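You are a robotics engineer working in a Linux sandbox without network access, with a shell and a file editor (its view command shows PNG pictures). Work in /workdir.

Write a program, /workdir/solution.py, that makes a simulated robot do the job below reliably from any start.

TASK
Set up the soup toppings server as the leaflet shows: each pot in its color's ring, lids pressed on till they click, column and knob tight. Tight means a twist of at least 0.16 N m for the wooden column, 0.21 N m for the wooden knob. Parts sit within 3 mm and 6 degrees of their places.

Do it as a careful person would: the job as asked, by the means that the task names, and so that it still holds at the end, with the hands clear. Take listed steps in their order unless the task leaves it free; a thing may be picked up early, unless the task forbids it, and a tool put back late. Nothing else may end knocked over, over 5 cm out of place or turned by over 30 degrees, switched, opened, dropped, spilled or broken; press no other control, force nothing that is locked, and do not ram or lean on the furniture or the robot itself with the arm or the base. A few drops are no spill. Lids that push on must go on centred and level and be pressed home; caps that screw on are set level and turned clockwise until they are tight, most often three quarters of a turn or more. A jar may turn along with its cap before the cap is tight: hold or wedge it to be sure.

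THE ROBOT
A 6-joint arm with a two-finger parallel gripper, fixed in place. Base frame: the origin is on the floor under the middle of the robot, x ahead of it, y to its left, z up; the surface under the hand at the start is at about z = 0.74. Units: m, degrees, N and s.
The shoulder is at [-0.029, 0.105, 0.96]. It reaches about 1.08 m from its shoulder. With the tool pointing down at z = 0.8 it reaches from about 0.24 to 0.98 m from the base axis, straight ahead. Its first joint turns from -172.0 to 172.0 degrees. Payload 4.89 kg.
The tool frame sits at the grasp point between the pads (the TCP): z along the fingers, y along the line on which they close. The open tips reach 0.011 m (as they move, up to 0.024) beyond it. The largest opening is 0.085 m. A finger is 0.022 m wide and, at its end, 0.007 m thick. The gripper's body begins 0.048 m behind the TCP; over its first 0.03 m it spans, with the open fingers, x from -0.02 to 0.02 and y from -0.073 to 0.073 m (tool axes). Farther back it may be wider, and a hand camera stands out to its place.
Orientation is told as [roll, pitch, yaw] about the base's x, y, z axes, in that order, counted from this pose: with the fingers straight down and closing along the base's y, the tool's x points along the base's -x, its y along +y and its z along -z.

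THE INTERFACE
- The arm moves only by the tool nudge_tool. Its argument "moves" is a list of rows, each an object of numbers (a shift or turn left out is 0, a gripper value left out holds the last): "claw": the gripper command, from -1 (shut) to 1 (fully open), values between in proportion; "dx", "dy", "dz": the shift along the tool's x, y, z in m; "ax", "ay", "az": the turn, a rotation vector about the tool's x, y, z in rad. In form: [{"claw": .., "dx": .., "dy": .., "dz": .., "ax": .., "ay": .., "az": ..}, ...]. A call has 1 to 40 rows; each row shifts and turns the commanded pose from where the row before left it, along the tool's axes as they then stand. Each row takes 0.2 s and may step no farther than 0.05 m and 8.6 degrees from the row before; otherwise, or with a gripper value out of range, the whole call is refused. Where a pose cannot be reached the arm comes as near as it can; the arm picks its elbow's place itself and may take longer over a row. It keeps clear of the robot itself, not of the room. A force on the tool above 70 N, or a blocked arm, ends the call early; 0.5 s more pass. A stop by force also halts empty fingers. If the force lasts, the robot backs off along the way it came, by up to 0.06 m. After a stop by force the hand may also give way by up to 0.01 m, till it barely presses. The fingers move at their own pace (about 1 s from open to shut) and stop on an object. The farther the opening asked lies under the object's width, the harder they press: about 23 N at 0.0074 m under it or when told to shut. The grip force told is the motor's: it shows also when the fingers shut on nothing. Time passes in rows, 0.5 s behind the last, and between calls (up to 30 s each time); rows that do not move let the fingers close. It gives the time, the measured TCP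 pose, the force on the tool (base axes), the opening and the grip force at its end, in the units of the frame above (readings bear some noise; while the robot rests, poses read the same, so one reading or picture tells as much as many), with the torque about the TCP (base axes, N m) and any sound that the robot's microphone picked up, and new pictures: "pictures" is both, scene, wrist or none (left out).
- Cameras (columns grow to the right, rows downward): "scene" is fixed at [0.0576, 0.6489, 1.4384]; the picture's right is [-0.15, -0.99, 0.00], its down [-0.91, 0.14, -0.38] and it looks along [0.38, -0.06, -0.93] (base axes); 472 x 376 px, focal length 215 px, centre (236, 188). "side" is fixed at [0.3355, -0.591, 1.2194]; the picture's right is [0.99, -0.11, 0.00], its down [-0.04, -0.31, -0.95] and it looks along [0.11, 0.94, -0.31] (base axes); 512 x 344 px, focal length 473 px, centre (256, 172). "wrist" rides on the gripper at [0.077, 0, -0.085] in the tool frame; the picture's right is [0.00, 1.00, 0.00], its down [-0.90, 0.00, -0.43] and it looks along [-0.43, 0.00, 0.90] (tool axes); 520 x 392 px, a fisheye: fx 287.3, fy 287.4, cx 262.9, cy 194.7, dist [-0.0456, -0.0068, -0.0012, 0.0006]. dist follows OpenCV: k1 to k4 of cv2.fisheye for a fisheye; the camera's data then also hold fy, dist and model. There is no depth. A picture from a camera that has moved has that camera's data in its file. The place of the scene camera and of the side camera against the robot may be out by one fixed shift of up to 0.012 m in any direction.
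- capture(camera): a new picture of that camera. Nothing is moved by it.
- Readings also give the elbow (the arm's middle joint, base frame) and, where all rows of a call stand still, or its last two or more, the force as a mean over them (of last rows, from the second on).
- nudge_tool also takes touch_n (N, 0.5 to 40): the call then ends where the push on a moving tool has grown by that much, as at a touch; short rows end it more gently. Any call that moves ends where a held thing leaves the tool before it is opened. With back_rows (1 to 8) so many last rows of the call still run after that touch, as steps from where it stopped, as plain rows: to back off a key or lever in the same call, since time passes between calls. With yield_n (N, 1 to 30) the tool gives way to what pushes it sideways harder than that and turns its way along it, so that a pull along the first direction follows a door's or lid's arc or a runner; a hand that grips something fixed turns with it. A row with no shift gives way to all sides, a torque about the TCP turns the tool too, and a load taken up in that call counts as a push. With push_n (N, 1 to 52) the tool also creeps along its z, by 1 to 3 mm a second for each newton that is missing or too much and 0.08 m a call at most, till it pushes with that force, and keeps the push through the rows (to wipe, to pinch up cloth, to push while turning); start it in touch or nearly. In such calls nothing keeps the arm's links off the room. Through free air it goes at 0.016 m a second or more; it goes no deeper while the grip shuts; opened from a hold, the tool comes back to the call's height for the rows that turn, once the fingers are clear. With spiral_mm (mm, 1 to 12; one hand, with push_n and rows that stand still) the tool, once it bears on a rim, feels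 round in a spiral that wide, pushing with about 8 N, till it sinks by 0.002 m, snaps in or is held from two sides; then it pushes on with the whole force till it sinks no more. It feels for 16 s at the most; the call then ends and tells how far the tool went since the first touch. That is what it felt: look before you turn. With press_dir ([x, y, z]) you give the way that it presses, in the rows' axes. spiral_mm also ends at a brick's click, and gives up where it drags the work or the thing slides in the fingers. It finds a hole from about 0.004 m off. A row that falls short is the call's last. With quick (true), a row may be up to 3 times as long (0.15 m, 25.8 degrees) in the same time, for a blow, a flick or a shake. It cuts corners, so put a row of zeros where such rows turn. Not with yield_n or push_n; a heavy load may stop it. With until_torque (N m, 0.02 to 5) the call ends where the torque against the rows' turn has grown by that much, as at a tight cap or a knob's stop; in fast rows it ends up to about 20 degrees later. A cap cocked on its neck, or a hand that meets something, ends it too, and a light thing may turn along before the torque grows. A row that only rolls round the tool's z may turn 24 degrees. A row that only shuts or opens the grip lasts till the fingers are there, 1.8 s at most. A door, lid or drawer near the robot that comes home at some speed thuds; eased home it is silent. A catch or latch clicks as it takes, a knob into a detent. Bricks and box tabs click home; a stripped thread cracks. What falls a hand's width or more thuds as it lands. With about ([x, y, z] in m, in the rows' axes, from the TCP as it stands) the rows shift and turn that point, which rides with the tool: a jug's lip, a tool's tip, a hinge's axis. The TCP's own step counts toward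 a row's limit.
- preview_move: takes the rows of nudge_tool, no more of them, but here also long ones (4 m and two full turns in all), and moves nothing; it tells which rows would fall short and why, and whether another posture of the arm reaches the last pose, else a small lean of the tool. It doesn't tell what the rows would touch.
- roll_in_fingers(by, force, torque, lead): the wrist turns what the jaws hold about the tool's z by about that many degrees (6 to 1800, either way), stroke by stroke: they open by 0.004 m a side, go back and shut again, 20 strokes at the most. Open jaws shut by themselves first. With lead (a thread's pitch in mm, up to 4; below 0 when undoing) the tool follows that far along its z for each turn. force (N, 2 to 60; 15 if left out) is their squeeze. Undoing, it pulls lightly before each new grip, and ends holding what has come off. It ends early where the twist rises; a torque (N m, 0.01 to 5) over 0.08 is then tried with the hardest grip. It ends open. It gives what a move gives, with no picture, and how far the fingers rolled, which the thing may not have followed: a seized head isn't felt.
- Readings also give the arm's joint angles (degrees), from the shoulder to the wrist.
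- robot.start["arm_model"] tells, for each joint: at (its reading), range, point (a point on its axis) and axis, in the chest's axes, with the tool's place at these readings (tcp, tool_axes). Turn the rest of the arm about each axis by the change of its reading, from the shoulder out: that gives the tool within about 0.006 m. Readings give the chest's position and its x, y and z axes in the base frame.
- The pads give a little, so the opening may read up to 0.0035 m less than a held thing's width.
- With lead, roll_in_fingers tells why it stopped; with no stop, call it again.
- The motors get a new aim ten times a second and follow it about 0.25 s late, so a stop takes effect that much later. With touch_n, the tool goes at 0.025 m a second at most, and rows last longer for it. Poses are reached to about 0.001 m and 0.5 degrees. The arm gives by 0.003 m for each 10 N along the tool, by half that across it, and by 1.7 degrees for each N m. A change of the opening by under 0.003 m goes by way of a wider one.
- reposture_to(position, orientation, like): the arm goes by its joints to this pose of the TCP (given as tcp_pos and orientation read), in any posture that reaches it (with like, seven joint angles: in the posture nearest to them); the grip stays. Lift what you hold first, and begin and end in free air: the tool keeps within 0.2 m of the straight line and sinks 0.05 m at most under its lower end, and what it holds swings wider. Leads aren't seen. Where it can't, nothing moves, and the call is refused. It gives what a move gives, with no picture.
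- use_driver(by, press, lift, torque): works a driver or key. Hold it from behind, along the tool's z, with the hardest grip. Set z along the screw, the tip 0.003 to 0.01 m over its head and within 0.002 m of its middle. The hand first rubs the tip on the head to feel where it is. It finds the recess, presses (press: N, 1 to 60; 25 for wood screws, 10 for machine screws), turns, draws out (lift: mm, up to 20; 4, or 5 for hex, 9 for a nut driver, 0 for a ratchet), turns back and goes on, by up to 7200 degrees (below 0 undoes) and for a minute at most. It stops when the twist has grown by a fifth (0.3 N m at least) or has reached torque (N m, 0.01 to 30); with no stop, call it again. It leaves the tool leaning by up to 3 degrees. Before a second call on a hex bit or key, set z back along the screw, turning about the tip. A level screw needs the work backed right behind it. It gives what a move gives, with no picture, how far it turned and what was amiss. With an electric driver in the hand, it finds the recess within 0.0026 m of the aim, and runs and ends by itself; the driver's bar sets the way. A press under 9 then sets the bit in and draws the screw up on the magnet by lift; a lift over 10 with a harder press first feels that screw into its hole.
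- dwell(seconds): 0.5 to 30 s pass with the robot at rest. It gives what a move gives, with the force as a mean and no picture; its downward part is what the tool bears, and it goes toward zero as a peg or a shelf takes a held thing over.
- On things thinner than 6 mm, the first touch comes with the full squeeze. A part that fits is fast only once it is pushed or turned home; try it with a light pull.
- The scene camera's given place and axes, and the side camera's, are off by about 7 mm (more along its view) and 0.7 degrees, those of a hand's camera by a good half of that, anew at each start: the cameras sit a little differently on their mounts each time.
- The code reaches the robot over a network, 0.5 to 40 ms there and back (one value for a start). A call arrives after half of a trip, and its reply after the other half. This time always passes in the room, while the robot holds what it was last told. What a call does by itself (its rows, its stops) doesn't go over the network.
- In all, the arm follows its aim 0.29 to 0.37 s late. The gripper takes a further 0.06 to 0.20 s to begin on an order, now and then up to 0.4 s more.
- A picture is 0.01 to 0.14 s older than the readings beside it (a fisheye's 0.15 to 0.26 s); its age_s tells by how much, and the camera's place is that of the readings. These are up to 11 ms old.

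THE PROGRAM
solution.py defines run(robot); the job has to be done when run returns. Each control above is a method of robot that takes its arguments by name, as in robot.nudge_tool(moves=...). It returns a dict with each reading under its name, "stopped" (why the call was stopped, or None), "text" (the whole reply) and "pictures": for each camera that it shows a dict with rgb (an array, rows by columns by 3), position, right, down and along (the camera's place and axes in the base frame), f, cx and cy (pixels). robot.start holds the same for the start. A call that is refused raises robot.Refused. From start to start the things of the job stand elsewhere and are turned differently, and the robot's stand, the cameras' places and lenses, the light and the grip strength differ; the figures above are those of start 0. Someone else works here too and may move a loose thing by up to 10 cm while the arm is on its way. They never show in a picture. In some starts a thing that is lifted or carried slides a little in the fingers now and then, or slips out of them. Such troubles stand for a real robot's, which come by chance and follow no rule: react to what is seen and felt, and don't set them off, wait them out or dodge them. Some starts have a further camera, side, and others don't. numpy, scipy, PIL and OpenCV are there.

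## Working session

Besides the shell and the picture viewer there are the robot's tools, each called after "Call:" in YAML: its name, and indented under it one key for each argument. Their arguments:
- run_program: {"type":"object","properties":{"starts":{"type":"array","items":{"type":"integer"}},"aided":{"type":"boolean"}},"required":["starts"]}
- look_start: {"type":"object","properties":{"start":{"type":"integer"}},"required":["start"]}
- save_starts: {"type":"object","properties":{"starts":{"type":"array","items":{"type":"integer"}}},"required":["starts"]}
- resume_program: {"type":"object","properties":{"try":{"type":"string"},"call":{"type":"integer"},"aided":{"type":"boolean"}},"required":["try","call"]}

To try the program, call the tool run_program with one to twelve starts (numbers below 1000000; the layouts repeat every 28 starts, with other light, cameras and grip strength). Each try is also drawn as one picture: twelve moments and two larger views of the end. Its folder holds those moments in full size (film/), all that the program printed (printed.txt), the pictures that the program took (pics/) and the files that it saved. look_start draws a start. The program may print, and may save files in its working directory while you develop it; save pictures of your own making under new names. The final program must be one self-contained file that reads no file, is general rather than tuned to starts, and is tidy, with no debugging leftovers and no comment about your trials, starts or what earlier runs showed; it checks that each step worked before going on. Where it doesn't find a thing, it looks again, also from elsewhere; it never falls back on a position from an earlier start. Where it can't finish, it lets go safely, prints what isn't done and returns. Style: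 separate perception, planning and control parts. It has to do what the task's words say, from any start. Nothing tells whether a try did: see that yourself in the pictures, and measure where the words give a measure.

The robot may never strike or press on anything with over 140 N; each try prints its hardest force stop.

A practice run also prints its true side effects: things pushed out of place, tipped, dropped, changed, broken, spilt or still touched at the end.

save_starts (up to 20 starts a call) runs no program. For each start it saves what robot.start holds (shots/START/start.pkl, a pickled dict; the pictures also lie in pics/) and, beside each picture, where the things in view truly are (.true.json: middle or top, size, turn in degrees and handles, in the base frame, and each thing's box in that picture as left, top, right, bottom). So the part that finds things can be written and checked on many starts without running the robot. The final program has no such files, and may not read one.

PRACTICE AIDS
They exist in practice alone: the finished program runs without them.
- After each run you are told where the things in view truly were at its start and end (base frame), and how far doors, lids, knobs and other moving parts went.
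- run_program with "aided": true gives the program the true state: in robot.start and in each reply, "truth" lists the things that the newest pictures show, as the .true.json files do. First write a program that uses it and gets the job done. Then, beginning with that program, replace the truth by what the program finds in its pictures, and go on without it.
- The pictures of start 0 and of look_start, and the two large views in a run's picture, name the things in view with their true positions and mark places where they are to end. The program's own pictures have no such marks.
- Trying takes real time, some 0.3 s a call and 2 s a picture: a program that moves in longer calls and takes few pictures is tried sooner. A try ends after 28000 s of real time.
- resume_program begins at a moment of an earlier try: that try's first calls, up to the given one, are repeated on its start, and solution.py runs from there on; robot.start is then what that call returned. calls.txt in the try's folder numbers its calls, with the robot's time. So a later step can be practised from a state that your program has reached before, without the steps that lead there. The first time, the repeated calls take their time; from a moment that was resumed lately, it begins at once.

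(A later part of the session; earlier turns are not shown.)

View /workdir/v/s0_side.png

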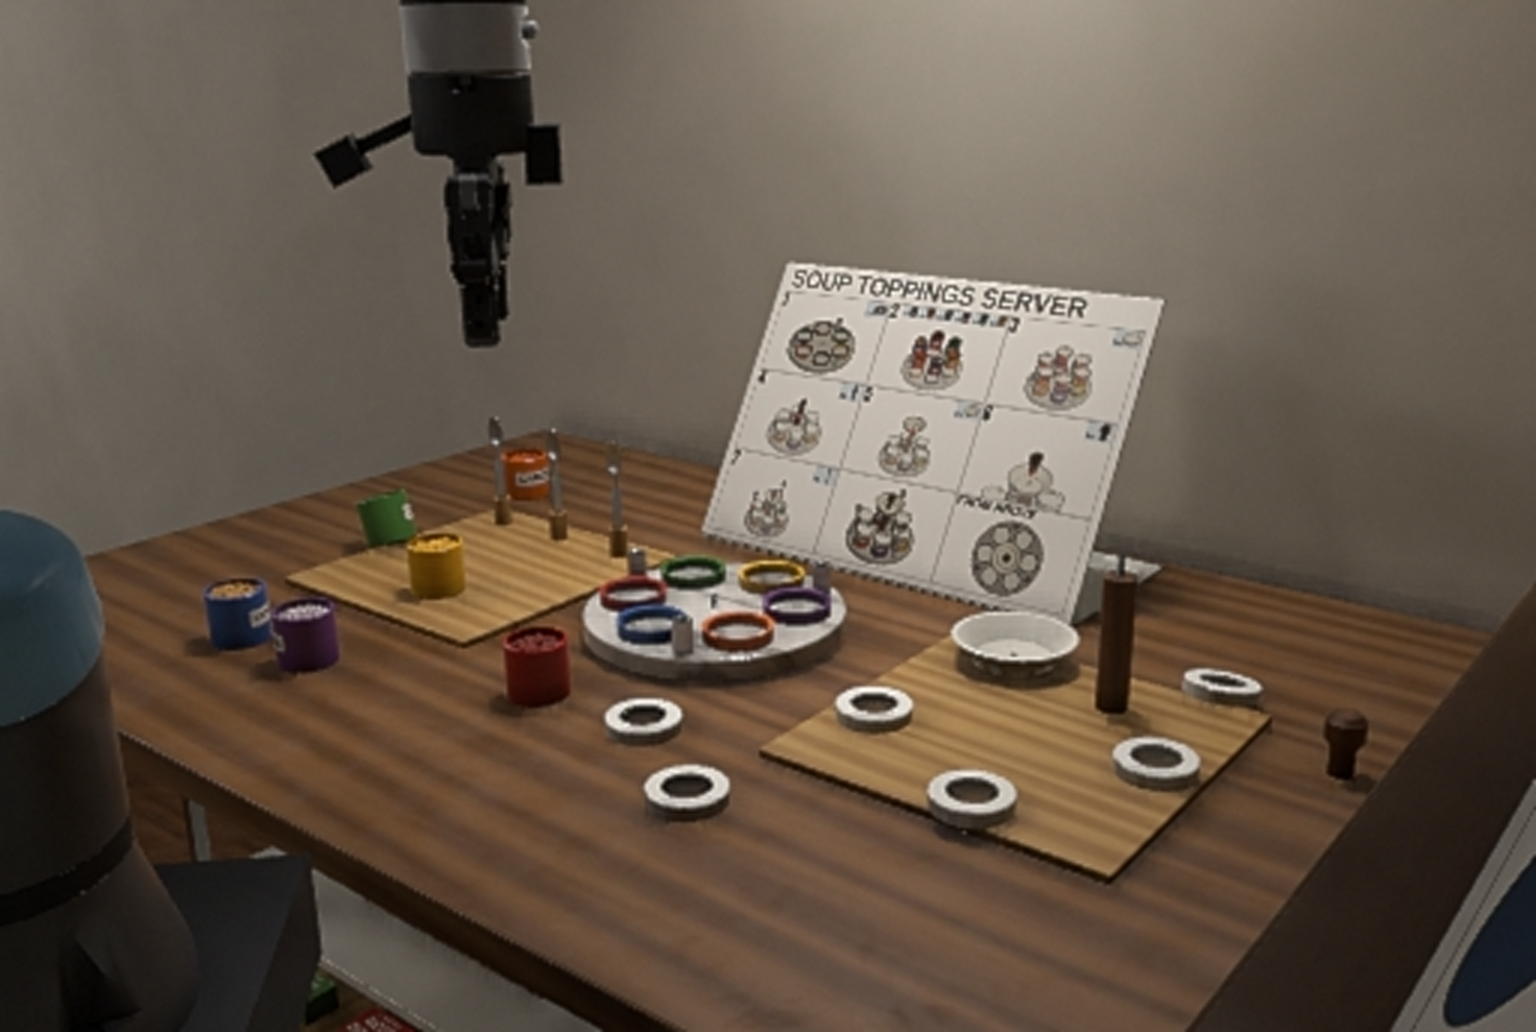

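View /workdir/v/scenes0.png

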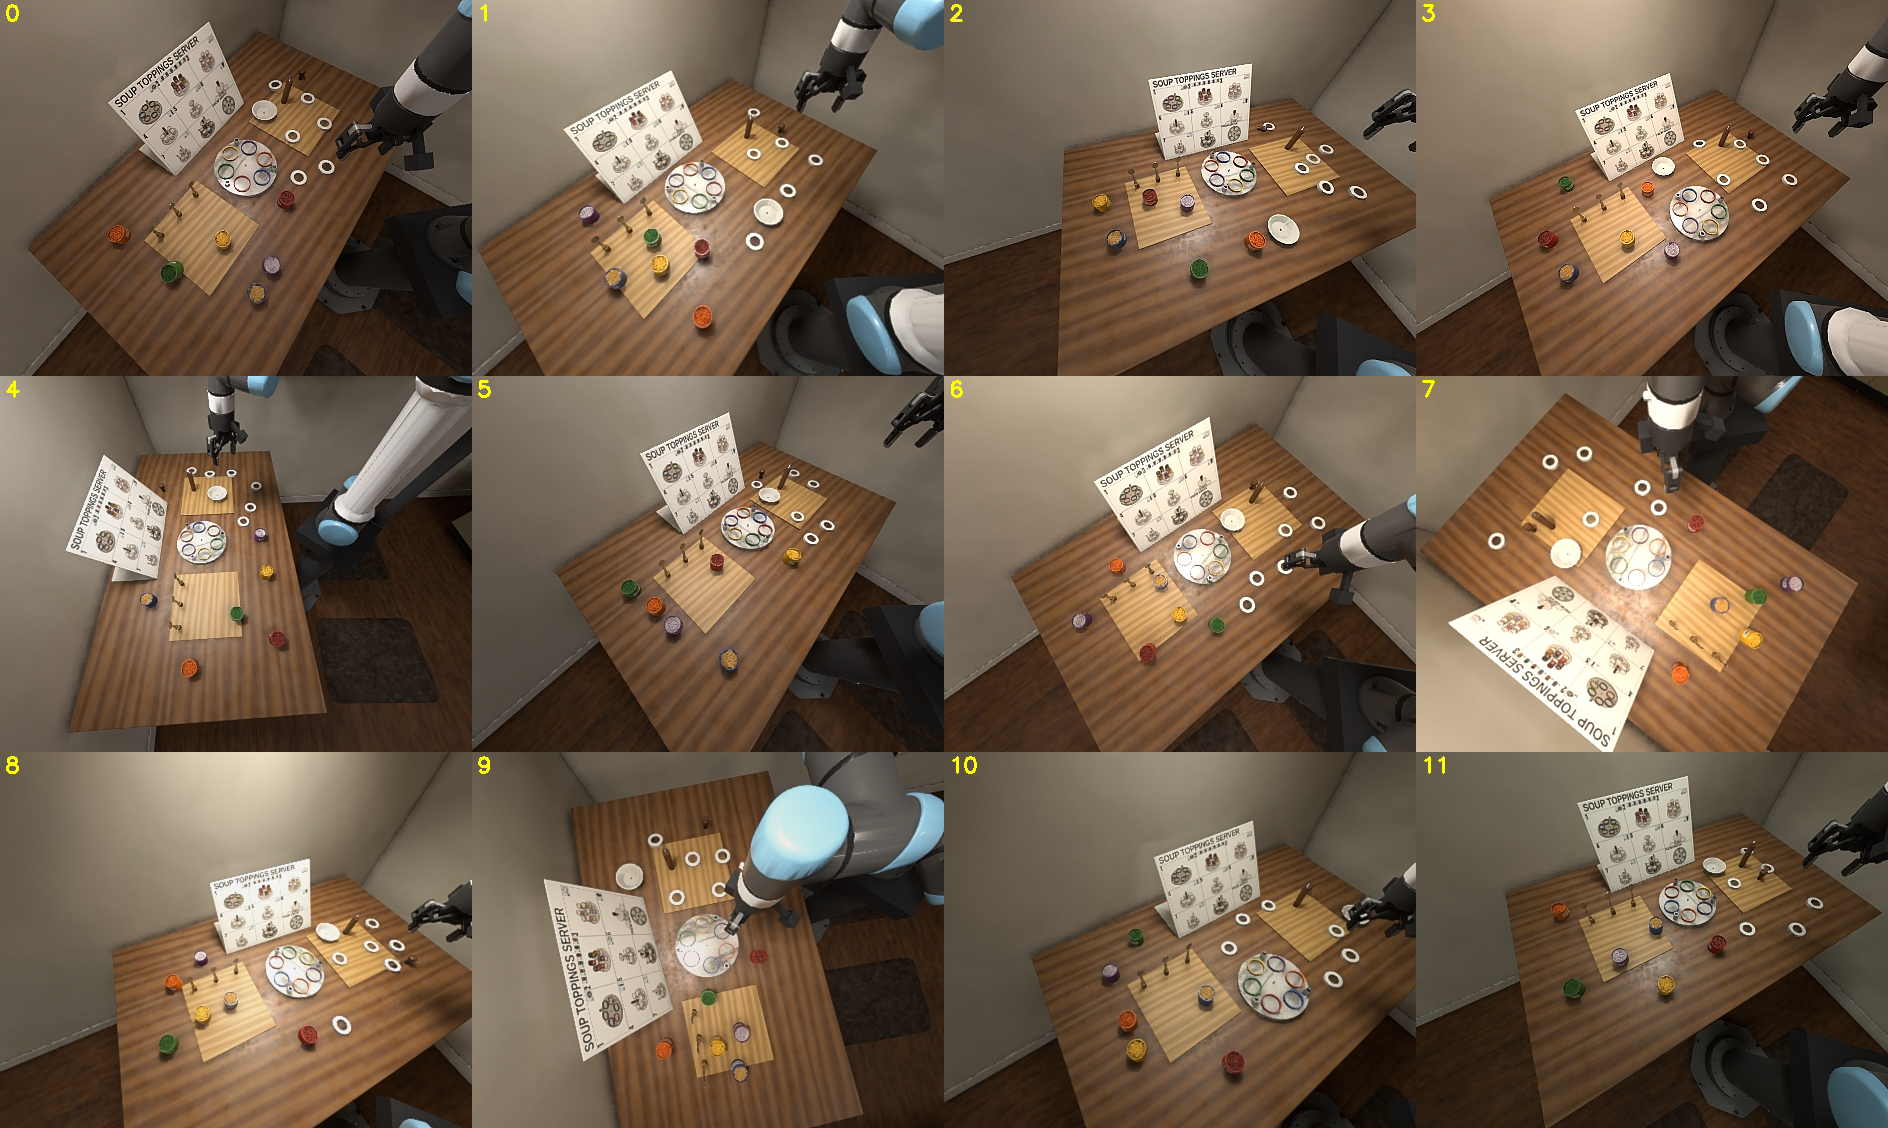

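```bash
cd /workdir; cat > /tmp/m.py <<'E'
import json,numpy as np
for s in range(28):
    th={}
    for c in ['scene','side','wrist']:
        for t in json.load(open(f'shots/{s}/pics/000_{c}.true.json'))['things']:
            th[(t['name'],tuple(t['centre']))]=t
    print('---',s,len(th))
    print('; '.join(f"{t['name'].replace('topping ','').replace(' pot','').replace('pot ','').replace('marble ','').replace('cracker ','')} {t['centre'][0]:.2f},{t['centre'][1]:.2f},{t['centre'][2]:.3f}"+(f" T{t['tilt']}" if t['tilt'] else '')+(f" y{t['yaw']:.0f}" if 'spoon' in t['name'] or 'server' in t['name'] else '') for k,t in sorted(th.items())))
E
python3 /tmp/m.py
```

```text
--- 0 16
bacon 0.27,0.45,0.764; carrot 0.24,0.99,0.764; cheese 0.17,0.67,0.772; chives 0.10,0.83,0.770 T18; dish 0.65,0.44,0.759; croutons 0.01,0.59,0.764; server 0.42,0.56,0.765 y41; onion 0.08,0.54,0.764; lid 0.35,0.38,0.746; lid 0.38,0.27,0.746; lid 0.52,0.36,0.754; lid 0.56,0.22,0.754; lid 0.79,0.36,0.751 T10; spoon 0.22,0.86,0.806 y-45; spoon 0.28,0.80,0.806 y-45; spoon 0.34,0.74,0.806 y-45
--- 1 16
bacon 0.27,0.49,0.772; carrot 0.09,0.50,0.764; cheese 0.23,0.62,0.772; chives 0.31,0.65,0.772; dish 0.40,0.26,0.751; croutons 0.20,0.74,0.772; server 0.51,0.51,0.765 y132; onion 0.41,0.87,0.764; lid 0.29,0.32,0.746; lid 0.48,0.16,0.746; lid 0.62,0.01,0.746; lid 0.66,0.26,0.754; lid 0.72,0.13,0.754; spoon 0.29,0.79,0.806 y-45; spoon 0.35,0.73,0.806 y-45; spoon 0.41,0.67,0.806 y-45
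--- 2 16
bacon 0.26,0.71,0.772; carrot 0.27,0.33,0.764; cheese 0.17,0.86,0.764; chives 0.12,0.47,0.764; dish 0.35,0.25,0.751; croutons 0.09,0.73,0.764; server 0.51,0.49,0.765 y-144; onion 0.30,0.58,0.772; lid 0.61,0.12,0.751 T10; lid 0.64,-0.00,0.746; lid 0.66,0.21,0.754; lid 0.84,0.11,0.746; lid 0.89,0.38,0.746; spoon 0.29,0.79,0.806 y-45; spoon 0.35,0.73,0.806 y-45; spoon 0.41,0.67,0.806 y-45
--- 3 16
bacon 0.19,0.89,0.764; carrot 0.45,0.58,0.764; cheese 0.24,0.61,0.772; chives 0.42,0.92,0.764; dish 0.59,0.53,0.751; croutons 0.10,0.77,0.764; server 0.40,0.37,0.765 y-144; onion 0.23,0.45,0.764; lid 0.47,0.13,0.746; lid 0.56,0.27,0.754; lid 0.70,0.09,0.754; lid 0.76,0.38,0.753 T15; lid 0.79,0.19,0.754; spoon 0.29,0.79,0.806 y-45; spoon 0.35,0.73,0.806 y-45; spoon 0.41,0.67,0.806 y-45
--- 4 16
bacon -0.04,0.55,0.764; carrot 0.13,0.81,0.764; cheese 0.14,0.37,0.764; chives 0.12,0.58,0.772; dish 0.61,0.19,0.759; croutons 0.42,0.77,0.764; server 0.46,0.44,0.765 y146; onion 0.28,0.24,0.764; lid 0.40,0.22,0.746; lid 0.43,0.13,0.746; lid 0.50,-0.01,0.746; lid 0.67,0.01,0.750 T9; lid 0.86,0.15,0.746; spoon 0.25,0.76,0.806 y-45; spoon 0.32,0.70,0.806 y-45; spoon 0.38,0.64,0.806 y-45
--- 5 16
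bacon 0.33,0.61,0.772; carrot 0.17,0.81,0.764; cheese 0.35,0.33,0.764; chives 0.23,0.91,0.764; dish 0.70,0.35,0.759; croutons 0.03,0.59,0.764; server 0.51,0.48,0.765 y128; onion 0.12,0.75,0.764; lid 0.45,0.22,0.746; lid 0.52,0.12,0.746; lid 0.57,0.24,0.754; lid 0.80,0.09,0.746; lid 0.89,0.17,0.746; spoon 0.29,0.79,0.806 y-45; spoon 0.35,0.73,0.806 y-45; spoon 0.41,0.67,0.806 y-45
--- 6 16
bacon 0.10,0.74,0.772; carrot 0.38,0.91,0.764; cheese 0.23,0.65,0.772; chives 0.21,0.52,0.764; dish 0.64,0.49,0.759; croutons 0.34,0.73,0.772; server 0.47,0.59,0.765 y-129; onion 0.16,0.99,0.764; lid 0.30,0.41,0.746; lid 0.41,0.37,0.746; lid 0.47,0.27,0.746; lid 0.62,0.27,0.754; lid 0.68,0.12,0.746; spoon 0.25,0.90,0.806 y-45; spoon 0.31,0.84,0.806 y-45; spoon 0.38,0.78,0.806 y-45
--- 7 16
bacon 0.20,0.42,0.764; carrot 0.34,0.89,0.764; cheese 0.10,0.82,0.769 T16; chives 0.05,0.70,0.772; dish 0.65,0.46,0.759; croutons 0.18,0.71,0.772; server 0.41,0.51,0.765 y-43; onion -0.08,0.68,0.764; lid 0.31,0.34,0.746; lid 0.36,0.25,0.746; lid 0.56,0.08,0.746; lid 0.56,0.34,0.754; lid 0.69,0.09,0.746; spoon 0.22,0.86,0.806 y-45; spoon 0.28,0.80,0.806 y-45; spoon 0.34,0.74,0.806 y-45
--- 8 16
bacon 0.24,0.34,0.764; carrot 0.24,0.83,0.768 T11; cheese 0.18,0.68,0.772; chives 0.06,0.74,0.764; dish 0.70,0.32,0.759; croutons 0.26,0.61,0.772; server 0.46,0.42,0.765 y-31; onion 0.38,0.79,0.764; lid 0.32,0.23,0.746; lid 0.58,0.26,0.754; lid 0.62,0.06,0.754; lid 0.69,0.14,0.754; lid 0.74,0.03,0.746; spoon 0.25,0.76,0.806 y-45; spoon 0.32,0.70,0.806 y-45; spoon 0.38,0.64,0.806 y-45
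--- 9 16
bacon 0.25,0.53,0.764; carrot 0.36,0.96,0.764; cheese 0.22,0.86,0.772; chives 0.33,0.74,0.772; dish 0.80,0.54,0.751; croutons 0.12,0.88,0.772; server 0.43,0.59,0.765 y-45; onion 0.17,0.78,0.772; lid 0.41,0.26,0.746; lid 0.50,0.40,0.754; lid 0.56,0.28,0.754; lid 0.65,0.35,0.754; lid 0.81,0.36,0.751 T10; spoon 0.22,0.93,0.806 y-45; spoon 0.28,0.87,0.806 y-45; spoon 0.34,0.81,0.806 y-45
--- 10 16
bacon 0.16,0.53,0.764; carrot 0.21,0.83,0.764; cheese 0.14,0.79,0.764; chives 0.49,0.91,0.764; dish 0.80,0.09,0.751; croutons 0.33,0.63,0.772; server 0.42,0.42,0.765 y52; onion 0.34,0.94,0.764; lid 0.48,0.21,0.746; lid 0.53,0.57,0.746; lid 0.59,0.14,0.746; lid 0.68,0.53,0.746; lid 0.69,0.17,0.754; spoon 0.33,0.83,0.806 y-45; spoon 0.39,0.77,0.806 y-45; spoon 0.45,0.71,0.806 y-45
--- 11 16
bacon 0.36,0.37,0.764; carrot 0.32,0.95,0.764; cheese 0.17,0.50,0.764; chives 0.08,0.76,0.764; dish 0.75,0.43,0.759; croutons 0.36,0.59,0.772; server 0.52,0.51,0.765 y-46; onion 0.21,0.67,0.772; lid 0.47,0.27,0.746; lid 0.67,0.01,0.746; lid 0.68,0.33,0.754; lid 0.81,0.20,0.754; lid 0.92,0.29,0.751 T10; spoon 0.33,0.83,0.806 y-45; spoon 0.39,0.77,0.806 y-45; spoon 0.45,0.71,0.806 y-45
--- 12 16
bacon 0.04,0.58,0.764; carrot 0.29,0.85,0.764; cheese -0.06,0.53,0.764; chives 0.17,0.76,0.772; dish 0.56,0.42,0.759; croutons 0.12,0.68,0.772; server 0.36,0.53,0.765 y-50; onion -0.11,0.78,0.764; lid 0.15,0.41,0.746; lid 0.30,0.28,0.746; lid 0.40,0.33,0.754; lid 0.50,0.09,0.746; lid 0.72,0.36,0.751 T11; spoon 0.15,0.86,0.806 y-45; spoon 0.21,0.80,0.806 y-45; spoon 0.27,0.74,0.806 y-45
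--- 13 16
bacon 0.04,0.61,0.764; carrot 0.34,0.61,0.772; cheese 0.37,0.88,0.764; chives 0.16,0.49,0.764; dish 0.83,0.42,0.751; croutons 0.60,0.53,0.764; server 0.44,0.41,0.765 y-151; onion 0.16,0.68,0.772; lid 0.54,0.10,0.746; lid 0.56,0.20,0.754; lid 0.65,0.26,0.754; lid 0.85,0.14,0.746; lid 0.95,0.22,0.746; spoon 0.29,0.79,0.806 y-45; spoon 0.35,0.73,0.806 y-45; spoon 0.41,0.67,0.806 y-45
--- 14 16
bacon 0.26,0.46,0.764; carrot 0.05,0.73,0.764; cheese 0.20,0.77,0.772; chives 0.07,0.53,0.764; dish 0.80,0.43,0.751; croutons 0.31,0.72,0.772; server 0.45,0.51,0.765 y-47; onion 0.27,0.58,0.772; lid 0.53,0.27,0.754; lid 0.58,0.37,0.754; lid 0.61,0.22,0.754; lid 0.76,0.19,0.752 T13; lid 0.82,0.28,0.754; spoon 0.28,0.85,0.806 y-45; spoon 0.34,0.79,0.806 y-45; spoon 0.40,0.73,0.806 y-45
--- 15 16
bacon 0.33,0.29,0.764; carrot 0.22,0.85,0.764; cheese 0.34,0.63,0.772; chives 0.24,0.72,0.772; dish 0.88,0.42,0.751; croutons 0.42,0.83,0.764; server 0.48,0.47,0.765 y-46; onion 0.05,0.70,0.764; lid 0.44,0.17,0.746; lid 0.58,0.14,0.751 T11; lid 0.64,0.22,0.754; lid 0.73,0.06,0.750 T9; lid 0.75,0.21,0.754; spoon 0.29,0.79,0.806 y-45; spoon 0.35,0.73,0.806 y-45; spoon 0.41,0.67,0.806 y-45
--- 16 16
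bacon 0.40,0.30,0.764; carrot 0.14,0.66,0.764; cheese 0.41,0.69,0.772; chives 0.31,0.40,0.764; dish 0.77,0.35,0.759; croutons 0.19,0.48,0.764; server 0.56,0.47,0.765 y-48; onion 0.29,0.63,0.772; lid 0.49,0.24,0.746; lid 0.64,0.04,0.746; lid 0.79,0.19,0.754; lid 0.83,0.11,0.752 T12; lid 0.93,0.15,0.746; spoon 0.38,0.80,0.806 y-43; spoon 0.45,0.74,0.806 y-43; spoon 0.51,0.68,0.806 y-43
--- 17 16
bacon 0.06,0.59,0.764; carrot 0.11,0.88,0.772; cheese 0.08,0.79,0.772; chives -0.07,0.72,0.764; dish 0.71,0.48,0.751; croutons 0.26,0.66,0.770 T20; server 0.38,0.54,0.765 y-45; onion 0.06,0.70,0.772; lid 0.29,0.34,0.746; lid 0.33,0.16,0.746; lid 0.42,0.23,0.746; lid 0.52,0.32,0.754; lid 0.62,0.18,0.752 T13; spoon 0.18,0.90,0.806 y-45; spoon 0.24,0.84,0.806 y-45; spoon 0.30,0.78,0.806 y-45
--- 18 16
bacon 0.06,0.57,0.764; carrot 0.15,0.66,0.772; cheese 0.24,0.62,0.772; chives 0.37,0.84,0.764; dish 0.66,0.43,0.759; croutons 0.41,0.95,0.764; server 0.41,0.55,0.765 y-43; onion 0.17,0.43,0.764; lid 0.34,0.33,0.746; lid 0.58,0.15,0.751 T11; lid 0.61,0.33,0.754; lid 0.71,0.12,0.746; lid 0.78,0.18,0.746; spoon 0.22,0.86,0.806 y-45; spoon 0.28,0.80,0.806 y-45; spoon 0.34,0.74,0.806 y-45
--- 19 16
bacon 0.41,0.16,0.764; carrot 0.51,0.57,0.768 T12; cheese 0.83,0.43,0.764; chives 0.78,0.59,0.764; dish 0.74,-0.07,0.759; croutons 0.60,0.30,0.772; server 0.61,0.13,0.765 y-90; onion 0.48,0.42,0.772; lid 0.42,0.02,0.746; lid 0.46,-0.18,0.750 T9; lid 0.48,-0.37,0.746; lid 0.59,-0.08,0.754; lid 0.62,-0.24,0.754; spoon 0.71,0.34,0.806 y-90; spoon 0.71,0.42,0.806 y-90; spoon 0.71,0.51,0.806 y-90
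--- 20 16
bacon 0.34,0.53,0.772; carrot 0.27,0.65,0.772; cheese 0.23,0.42,0.764; chives 0.14,0.62,0.772; dish 0.75,0.36,0.759; croutons 0.37,0.88,0.764; server 0.46,0.36,0.765 y53; onion 0.20,0.57,0.772; lid 0.53,0.00,0.746; lid 0.65,0.25,0.754; lid 0.67,0.12,0.754; lid 0.73,0.20,0.754; lid 0.73,0.03,0.751 T11; spoon 0.33,0.76,0.806 y-45; spoon 0.39,0.70,0.806 y-45; spoon 0.45,0.64,0.806 y-45
--- 21 16
bacon 0.37,0.68,0.772; carrot 0.52,0.92,0.764; cheese 0.57,0.82,0.764; chives 0.31,0.85,0.764; dish 0.77,0.38,0.759; croutons 0.40,0.45,0.764; server 0.58,0.52,0.765 y-43; onion 0.31,0.42,0.764; lid 0.46,0.38,0.746; lid 0.61,0.28,0.751 T10; lid 0.71,0.22,0.754; lid 0.77,0.13,0.754; lid 0.95,0.19,0.746; spoon 0.40,0.83,0.806 y-45; spoon 0.46,0.77,0.806 y-45; spoon 0.52,0.71,0.806 y-45
--- 22 16
bacon 0.04,0.84,0.764; carrot 0.33,0.91,0.764; cheese 0.04,0.60,0.764; chives 0.12,0.95,0.764; dish 0.62,0.42,0.759; croutons 0.13,0.48,0.764; server 0.37,0.51,0.765 y-42; onion 0.22,0.74,0.772; lid 0.36,0.27,0.746; lid 0.42,0.15,0.746; lid 0.64,0.15,0.754; lid 0.75,0.18,0.750 T9; lid 0.83,0.33,0.750 T9; spoon 0.22,0.86,0.806 y-45; spoon 0.28,0.80,0.806 y-45; spoon 0.34,0.74,0.806 y-45
--- 23 16
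bacon 0.07,0.55,0.764; carrot 0.18,0.93,0.764; cheese 0.17,0.70,0.772; chives 0.08,0.87,0.764; dish 0.59,0.41,0.759; croutons 0.17,0.59,0.772; server 0.33,0.45,0.765 y37; onion -0.01,0.72,0.769 T15; lid 0.38,0.20,0.746; lid 0.48,0.34,0.754; lid 0.56,0.26,0.754; lid 0.67,0.19,0.754; lid 0.79,0.47,0.746; spoon 0.18,0.83,0.806 y-45; spoon 0.24,0.77,0.806 y-45; spoon 0.30,0.71,0.806 y-45
--- 24 16
bacon 0.14,0.53,0.764; carrot 0.12,0.74,0.764; cheese 0.30,0.60,0.772; chives 0.45,0.72,0.768 T11; dish 0.69,-0.03,0.751; croutons 0.24,0.71,0.772; server 0.52,0.42,0.765 y-45; onion 0.29,0.50,0.772; lid 0.30,0.35,0.746; lid 0.44,0.22,0.746; lid 0.64,0.07,0.750 T9; lid 0.71,0.13,0.754; lid 0.84,0.36,0.746; spoon 0.33,0.76,0.806 y-45; spoon 0.39,0.70,0.806 y-45; spoon 0.45,0.64,0.806 y-45
--- 25 16
bacon 0.09,0.57,0.770 T16; carrot 0.14,0.46,0.764; cheese 0.17,0.69,0.772; chives 0.30,0.31,0.764; dish 0.39,0.21,0.751; croutons 0.25,0.49,0.772; server 0.46,0.43,0.765 y-48; onion 0.15,0.80,0.764; lid 0.43,0.04,0.746; lid 0.53,0.20,0.754; lid 0.58,0.02,0.746; lid 0.64,0.22,0.754; lid 0.70,0.12,0.754; spoon 0.26,0.76,0.806 y-45; spoon 0.32,0.70,0.806 y-45; spoon 0.38,0.64,0.806 y-45
--- 26 16
bacon 0.38,0.35,0.764; carrot 0.16,0.79,0.764; cheese 0.32,0.56,0.772; chives 0.39,0.91,0.764; dish 0.84,0.40,0.755 T8; croutons 0.38,0.64,0.772; server 0.54,0.54,0.765 y132; onion 0.22,0.49,0.764; lid 0.45,0.27,0.746; lid 0.54,0.19,0.746; lid 0.60,0.31,0.754; lid 0.71,0.27,0.754; lid 0.92,0.24,0.750 T9; spoon 0.33,0.83,0.806 y-45; spoon 0.39,0.77,0.806 y-45; spoon 0.45,0.71,0.806 y-45
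--- 27 16
bacon 0.20,0.71,0.772; carrot 0.12,0.62,0.770 T18; cheese 0.30,0.63,0.772; chives 0.07,0.55,0.764; dish 0.73,0.38,0.759; croutons 0.22,0.42,0.764; server 0.49,0.44,0.765 y-50; onion 0.41,0.83,0.764; lid 0.41,0.20,0.746; lid 0.51,0.13,0.746; lid 0.59,0.28,0.754; lid 0.64,0.17,0.754; lid 0.91,0.43,0.746; spoon 0.29,0.79,0.806 y-45; spoon 0.35,0.73,0.806 y-45; spoon 0.41,0.67,0.806 y-45
```

Call:
look_start:
  start: 1

```text
t: 0.0
tcp_pos: [0.5323, 0.1755, 1.0781]
orientation: [0.0, 0.0, 0.0]
force: [0.4, 0.2, 1.2]
ft_torque: [0.01, 0.01, 0.02]
gripper_width: 0.085
grasp_force: 0.0
joint angles: [4.9, -0.1, 0.0, 99.6, 99.5, 90.0, 4.9]
elbow: [0.0592, 0.0052, 1.3852]
chest position: [-0.0001, -0.0001, 0.96]
chest axes: [[1.0, 0.0, 0.0], [0.0, 1.0, 0.0], [0.0, 0.0, 1.0]]
pictures: runs/003_start1/pics/000_scene.png, runs/003_start1/pics/000_wrist.png, runs/003_start1/pics/000_side.png
```

```bash
cd /workdir; cat > geo.py <<'E'
import numpy as np, cv2
from scipy.spatial.transform import Rotation as Rot
def rays(cam, uv):
    uv=np.atleast_2d(np.asarray(uv,float))
    x=(uv[:,0]-cam['cx'])/cam['f']; y=(uv[:,1]-cam['cy'])/cam.get('fy',cam['f'])
    if cam.get('model')=='fisheye':
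        k=cam['dist']; rd=np.hypot(x,y); th=rd.copy()
        for _ in range(8):
            t2=th*th; th=rd/(1+t2*(k[0]+t2*(k[1]+t2*(k[2]+t2*k[3]))))
        s=np.sin(th)/np.maximum(rd,1e-9)
        d=np.c_[x*s,y*s,np.cos(th)]
    else:
        d=np.c_[x,y,np.ones(len(x))]; d/=np.linalg.norm(d,axis=1)[:,None]
    return d@np.array([cam['right'],cam['down'],cam['along']])
def project(cam,P):
    P=np.asarray(P,float)
    q=(P-np.array(cam['position']))@np.array([cam['right'],cam['down'],cam['along']]).T
    if cam.get('model')=='fisheye':
        k=cam['dist']; r=np.hypot(q[...,0],q[...,1]); th=np.arctan2(r,q[...,2]); t2=th*th
        s=th*(1+t2*(k[0]+t2*(k[1]+t2*(k[2]+t2*k[3]))))/np.maximum(r,1e-9)
    else: s=1/q[...,2]
    return np.stack([cam['cx']+cam['f']*q[...,0]*s, cam['cy']+cam.get('fy',cam['f'])*q[...,1]*s],-1)
def tri(cams,uvs):
    A=np.zeros((3,3));b=np.zeros(3)
    for c,uv in zip(cams,uvs):
        d=rays(c,uv)[0];M=np.eye(3)-np.outer(d,d);A+=M;b+=M@np.array(c['position'])
    return np.linalg.solve(A,b)
def onz(cam,uv,z):
    d=rays(cam,uv);p=np.array(cam['position']);return p+d*((z-p[2])/d[:,2])[:,None]
E
python3 -c "
from geo import *
import pickle
p=pickle.load(open('shots/0/start.pkl','rb'))['pictures']
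for a,b in [((107,101),(263,87)),((210,22),(388,99)),((176,175),(234,178)),((244,107),(358,207)),((286,104),(370,236)),((291,78),(373,186)),((301,80),(447,259))]:
    print(tri([p['scene'],p['side']],[a,b]))
"; ls runs/003_start1/ runs/003_start1/pics
```

```text
[0.52960626 0.9182639  1.00641626]
[0.82350719 0.61597181 1.00718189]
[0.42553608 0.81184167 0.73970217]
[0.71853417 0.51495179 0.73857431]
[0.69333774 0.34006101 0.74515214]
[0.69682308 0.34622701 0.86522124]
[0.82454517 0.23602039 0.73599746]
runs/003_start1/:
pics

runs/003_start1/pics:
000_scene.json
000_scene.png
000_side.json
000_side.png
000_wrist.json
000_wrist.png
```

View /workdir/runs/003_start1/pics/000_side.png

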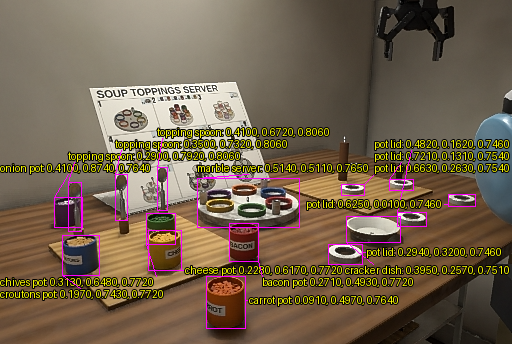

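```bash
cd /workdir; cat > devlib.py <<'E'
import numpy as np, cv2, pickle
from scipy.spatial.transform import Rotation as Rot
R0=np.diag([-1.,1,-1])
def rpy(o): return Rot.from_euler('xyz',o,degrees=True).as_matrix()@R0
class Arm:
    def __init__(s,robot):
        s.r=robot; s.last=robot.start; s.n=0
    @property
    def p(s): return np.array(s.last['tcp_pos'])
    @property
    def R(s): return rpy(s.last['orientation'])
    def rows(s,p,R,step=0.045,ang=8,claw=None,p0=None,Rs=None):
        p0=s.p if p0 is None else p0; Rs=s.R if Rs is None else Rs
        rv=Rot.from_matrix(Rs.T@R).as_rotvec()
        n=int(max(1,np.ceil(np.linalg.norm(p-p0)/step),np.ceil(np.degrees(np.linalg.norm(rv))/ang)))
        out=[];Rc=Rs
        for i in range(n):
            d=Rc.T@(p-p0)/n;a=rv/n
            row=dict(dx=d[0],dy=d[1],dz=d[2],ax=a[0],ay=a[1],az=a[2])
            row={k:float(v) for k,v in row.items()}
            if claw is not None: row['claw']=claw
            out.append(row);Rc=Rc@Rot.from_rotvec(a).as_matrix()
        return out
    def go(s,p,R=None,pictures='none',step=0.045,claw=None,hold=0,**kw):
        R=s.R if R is None else R
        rows=s.rows(np.array(p,float),R,step=step,claw=claw)+[{}]*hold
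        while rows:
            s.last=s.r.nudge_tool(moves=rows[:40],pictures=pictures if len(rows)<=40 else 'none',**kw); rows=rows[40:]
        l=s.last
        print('go',np.round(p,4),'->',l['tcp_pos'],l['orientation'],'F',l['force'],'T',l['ft_torque'],'w',l['gripper_width'],l['grasp_force'],'t',l['t'],l['stopped'])
        return s.last
    def shot(s,name):
        d=s.r.capture(camera='wrist')
        pickle.dump(d['pictures']['wrist'],open(name+'.pkl','wb'))
        return d
E
cat > solution.py <<'E'
import sys; sys.path.insert(0,'/workdir')
E
cat devlib.py > solution.py; cat >> solution.py <<'E'
def run(robot):
    a=Arm(robot)
    TL,TR,BL=np.array([0.5296,0.918,1.006]),np.array([0.8235,0.616,1.007]),np.array([0.4255,0.812,0.74])
    R=rpy([0,0,45])@Rot.from_euler('y',-33,degrees=True).as_matrix()
    print(R)
    al=R@np.array([-0.43,0,0.903])
    if al[2]<-0.8:
        R=rpy([0,0,45])@Rot.from_euler('y',33,degrees=True).as_matrix(); al=R@np.array([-0.43,0,0.903])
    print(al)
    for v,us in [(0.27,(0.17,0.5,0.83)),(0.55,(0.83,0.5,0.17)),(0.80,(0.17,0.5,0.83))]:
        for u in us:
            P=TL+u*(TR-TL)+(v+0.05)*(BL-TL)
            c=P-al*0.165
            a.go(c-R@np.array([0.077,0,-0.085]),R,hold=2,pictures='wrist')
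    print(a.last['text'])
    a.go([0.42,0.55,1.0],rpy([0,0,45]))
    a.go([0.42,0.55,0.90],rpy([0,0,45]),hold=2,pictures='wrist')
    a.go([0.42,0.55,0.84],rpy([0,0,45]),hold=2,pictures='wrist')
    a.go([0.42,0.55,0.95],rpy([0,0,45]))
    a.go([0.67,0.33,0.95],rpy([0,0,20]),hold=2,pictures='wrist')
    a.go([0.64,0.29,0.87],rpy([0,0,45]),hold=2,pictures='wrist')
    a.go([0.64,0.29,0.95],rpy([0,0,45]))
    a.go([0.24,0.76,0.95],rpy([0,0,45]))
    a.go([0.24,0.76,0.88],rpy([0,0,45]),hold=2,pictures='wrist')
    a.go([0.12,0.72,0.86],rpy([0,0,45]),hold=2,pictures='wrist')
E
```

```text
(no output)
```

Call:
run_program:
  starts: [0]

```text
start 0: the program ran to its end; ended at 36 s after 19 calls; force stops 0; side effects: none; picture: runs/004_start0/film.png
truly, at the start (base frame, m): marble server middle [0.419, 0.557, 0.765], turned 41.0 degrees; cheese pot middle [0.172, 0.669, 0.772], turned 142.0 degrees; chives pot middle [0.105, 0.827, 0.77], turned 116.0 degrees; bacon pot middle [0.272, 0.447, 0.764], turned 160.0 degrees; croutons pot middle [0.012, 0.594, 0.764], turned 95.0 degrees; carrot pot middle [0.237, 0.988, 0.764], turned 36.0 degrees; onion pot middle [0.079, 0.538, 0.764], turned -89.0 degrees; topping spoon middle [0.219, 0.863, 0.806], turned -45.0 degrees; topping spoon middle [0.279, 0.803, 0.806], turned -45.0 degrees; topping spoon middle [0.339, 0.743, 0.806], turned -45.0 degrees; cracker dish middle [0.652, 0.441, 0.759], turned 150.0 degrees; pot lid middle [0.378, 0.265, 0.746], turned 154.0 degrees; pot lid middle [0.352, 0.376, 0.746], turned -63.0 degrees; pot lid middle [0.561, 0.219, 0.754], turned -119.0 degrees; pot lid middle [0.522, 0.356, 0.754], turned 50.0 degrees; pot lid middle [0.792, 0.363, 0.751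], turned 43.0 degrees
truly, at the end (base frame, m): marble server middle [0.419, 0.557, 0.765], turned 41.0 degrees; cheese pot middle [0.172, 0.669, 0.772], turned 142.0 degrees; chives pot middle [0.105, 0.827, 0.77], turned 116.0 degrees; bacon pot middle [0.272, 0.447, 0.764], turned 160.0 degrees; croutons pot middle [0.012, 0.594, 0.764], turned 95.0 degrees; carrot pot middle [0.237, 0.988, 0.764], turned 36.0 degrees; onion pot middle [0.079, 0.538, 0.764], turned -89.0 degrees; topping spoon middle [0.219, 0.863, 0.806], turned -45.0 degrees; topping spoon middle [0.279, 0.803, 0.806], turned -45.0 degrees; topping spoon middle [0.339, 0.743, 0.806], turned -45.0 degrees; cracker dish middle [0.652, 0.441, 0.759], turned 150.0 degrees; pot lid middle [0.378, 0.265, 0.746], turned 154.0 degrees; pot lid middle [0.352, 0.376, 0.746], turned -63.0 degrees; pot lid middle [0.561, 0.219, 0.754], turned -119.0 degrees; pot lid middle [0.522, 0.356, 0.754], turned 50.0 degrees; pot lid middle [0.792, 0.363, 0.751], turned 43.0 degrees
, 0.01, 0.0] w 0.085 0.1 t 8.7 None
go [0.593  0.6823 0.9039] -> [0.5926, 0.6803, 0.9039] [0.1, -33.1, 45.3] F [0.1, 0.2, 0.1] T [0.0, 0.0, 0.02] w 0.085 0.0 t 10.6 None
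go [0.496  0.782  0.9035] -> [0.4967, 0.7831, 0.904] [0.1, -33.0, 44.8] F [-0.4, -0.4, -0.1] T [-0.03, 0.01, -0.01] w 0.085 0.0 t 12.4 None
go [0.47   0.7555 0.837 ] -> [0.4691, 0.7562, 0.8371] [0.1, -33.0, 44.8] F [-0.1, -0.2, -0.4] T [0.02, -0.03, 0.02] w 0.085 0.1 t 13.9 None
go [0.567  0.6558 0.8374] -> [0.569, 0.6556, 0.8376] [0.2, -33.0, 44.9] F [-0.4, -0.8, 1.0] T [0.03, 0.01, -0.01] w 0.085 0.0 t 15.7 None
go [0.664  0.5562 0.8377] -> [0.6649, 0.5553, 0.8379] [-0.4, -33.0, 45.3] F [-0.5, 0.3, 0.6] T [0.01, 0.0, 0.01] w 0.085 0.0 t 17.6 None
t: 17.6
tcp_pos: [0.6649, 0.5553, 0.8379]
orientation: [-0.4, -33.0, 45.3]
force: [-0.5, 0.3, 0.6]
mean force: [0.09, -0.03, -0.03]
ft_torque: [0.01, 0.0, 0.01]
gripper_width: 0.085
grasp_force: 0.0
joint angles: [31.0, 46.0, 0.0, 87.1, 165.3, 82.7, -12.1]
elbow: [0.3193, 0.1616, 1.2554]
joints allow a turn about the tool's z of: [180.0, -160.0]
chest position: [0.0002, -0.0001, 0.9601]
chest axes: [[1.0, -0.0001, 0.0], [0.0001, 1.0, 0.0], [0.0, 0.0, 1.0]]
go [0.42 0.55 1.  ] -> [0.4193, 0.5511, 1.0008] [-0.1, -0.3, 45.0] F [-0.8, 0.2, 0.5] T [-0.01, -0.01, -0.02] w 0.085 0.2 t 19.7 None
go [0.42 0.55 0.9 ] -> [0.4192, 0.5487, 0.8982] [0.0, 0.3, 45.0] F [0.5, -0.3, -0.2] T [0.03, 0.02, -0.01] w 0.085 0.1 t 21.3 None
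go [0.42 0.55 0.84] -> [0.4195, 0.5488, 0.8404] [0.0, 0.3, 45.0] F [0.7, -0.2, -0.1] T [-0.01, 0.01, 0.03] w 0.085 0.0 t 22.8 None
go [0.42 0.55 0.95] -> [0.421, 0.5522, 0.9527] [0.2, -0.3, 45.0] F [0.1, -0.1, -0.4] T [-0.01, 0.01, 0.02] w 0.085 0.0 t 24.0 None
go [0.67 0.33 0.95] -> [0.669, 0.3271, 0.9505] [0.0, 0.2, 20.2] F [0.7, 0.0, 0.6] T [0.01, 0.02, -0.02] w 0.085 0.1 t 26.7 None
go [0.64 0.29 0.87] -> [0.6415, 0.2914, 0.8679] [-0.2, -0.1, 44.7] F [-0.3, -0.3, -0.1] T [0.04, -0.02, 0.01] w 0.085 0.1 t 28.5 None
go [0.64 0.29 0.95] -> [0.6379, 0.289, 0.9485] [0.1, -0.1, 45.2] F [-0.1, -0.3, 0.2] T [0.01, -0.02, -0.01] w 0.085 0.1 t 29.6 None
go [0.24 0.76 0.95] -> [0.2428, 0.7645, 0.9536] [-0.2, 0.1, 45.2] F [0.2, 0.1, -0.1] T [-0.01, 0.01, -0.02] w 0.085 0.0 t 33.2 None
go [0.24 0.76 0.88] -> [0.2378, 0.7592, 0.8773] [-0.1, 0.0, 44.6] F [0.2, 0.1, 0.1] T [0.03, 0.0, -0.04] w 0.085 0.1 t 34.6 None
go [0.12 0.72 0.86] -> [0.1196, 0.7175, 0.8596] [0.2, 0.1, 45.1] F [0.2, 0.4, -0.4] T [-0.02, -0.03, -0.04] w 0.085 0.0 t 36.3 None
```

```bash
cd /workdir; ls runs/004_start0 runs/004_start0/*/; cat runs/004_start0/calls.txt | cut -c1-200; cat > mont.py <<'E'
import sys,cv2,numpy as np
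def mont(files,out,cols=3,scale=1.0,crop=None):
    ims=[]
    for f in files:
        im=cv2.imread(f) if isinstance(f,str) else f
        if crop: im=im[crop[1]:crop[3],crop[0]:crop[2]]
        im=cv2.resize(im,None,fx=scale,fy=scale,interpolation=cv2.INTER_CUBIC if scale>1 else cv2.INTER_AREA)
        if isinstance(f,str): cv2.putText(im,f.split('/')[-1][:-4],(4,14),0,0.5,(0,255,255),1)
        ims.append(im)
    h=max(i.shape[0] for i in ims);w=max(i.shape[1] for i in ims)
    ims=[cv2.copyMakeBorder(i,0,h-i.shape[0],0,w-i.shape[1],0) for i in ims]
    while len(ims)%cols: ims.append(np.zeros_like(ims[0]))
    cv2.imwrite(out,np.vstack([np.hstack(ims[i:i+cols]) for i in range(0,len(ims),cols)]))
if __name__=='__main__':
    mont(sys.argv[4:],sys.argv[1],int(sys.argv[2]),float(sys.argv[3]))
E
python3 -c "
from mont import *
import glob
f=sorted(glob.glob('runs/004_start0/pics/*wrist.png'));print(f)
f=[x for x in f if '000_' not in x]
mont([f[0],f[1],f[2],f[5]],'v/a.png',2,2.6,(110,80,410,290))
mont([f[4],f[3],f[6],f[7]],'v/b.png',2,2.6,(110,80,410,290))
mont(f[8:12],'v/c.png',2,1.6)
"
```

```text
runs/004_start0:
calls.txt
film
film.png
pics
printed.txt
solution.py

runs/004_start0/film/:
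00_0s.png
01_5s.png
02_5s.png
03_11s.png
04_16s.png
05_16s.png
06_21s.png
07_21s.png
08_27s.png
09_33s.png
10_33s.png
11_36s.png

runs/004_start0/pics/:
000_scene.json
000_scene.png
000_side.json
000_side.png
000_wrist.json
000_wrist.png
001_wrist.json
001_wrist.png
002_wrist.json
002_wrist.png
004_wrist.json
004_wrist.png
005_wrist.json
005_wrist.png
006_wrist.json
006_wrist.png
008_wrist.json
008_wrist.png
009_wrist.json
009_wrist.png
010_wrist.json
010_wrist.png
012_wrist.json
012_wrist.png
014_wrist.json
014_wrist.png
016_wrist.json
016_wrist.png
018_wrist.json
018_wrist.png
020_wrist.json
020_wrist.png
024_wrist.json
024_wrist.png
025_wrist.json
025_wrist.png
1 3.5 s nudge_tool
2 5.4 s nudge_tool
3 7.2 s nudge_tool
4 8.7 s nudge_tool
5 10.6 s nudge_tool
6 12.4 s nudge_tool
7 13.9 s nudge_tool
8 15.7 s nudge_tool
9 17.6 s nudge_tool
10 19.7 s nudge_tool
11 21.3 s nudge_tool
12 22.8 s nudge_tool
13 24.0 s nudge_tool
14 26.7 s nudge_tool
15 28.5 s nudge_tool
16 29.6 s nudge_tool
17 33.2 s nudge_tool
18 34.6 s nudge_tool
19 36.3 s nudge_tool
['runs/004_start0/pics/000_wrist.png', 'runs/004_start0/pics/001_wrist.png', 'runs/004_start0/pics/002_wrist.png', 'runs/004_start0/pics/004_wrist.png', 'runs/004_start0/pics/005_wrist.png', 'runs/004_start0/pics/006_wrist.png', 'runs/004_start0/pics/008_wrist.png', 'runs/004_start0/pics/009_wrist.png', 'runs/004_start0/pics/010_wrist.png', 'runs/004_start0/pics/012_wrist.png', 'runs/004_start0/pics/014_wrist.png', 'runs/004_start0/pics/016_wrist.png', 'runs/004_start0/pics/018_wrist.png', 'runs/004_start0/pics/020_wrist.png', 'runs/004_start0/pics/024_wrist.png', 'runs/004_start0/pics/025_wrist.png']
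```

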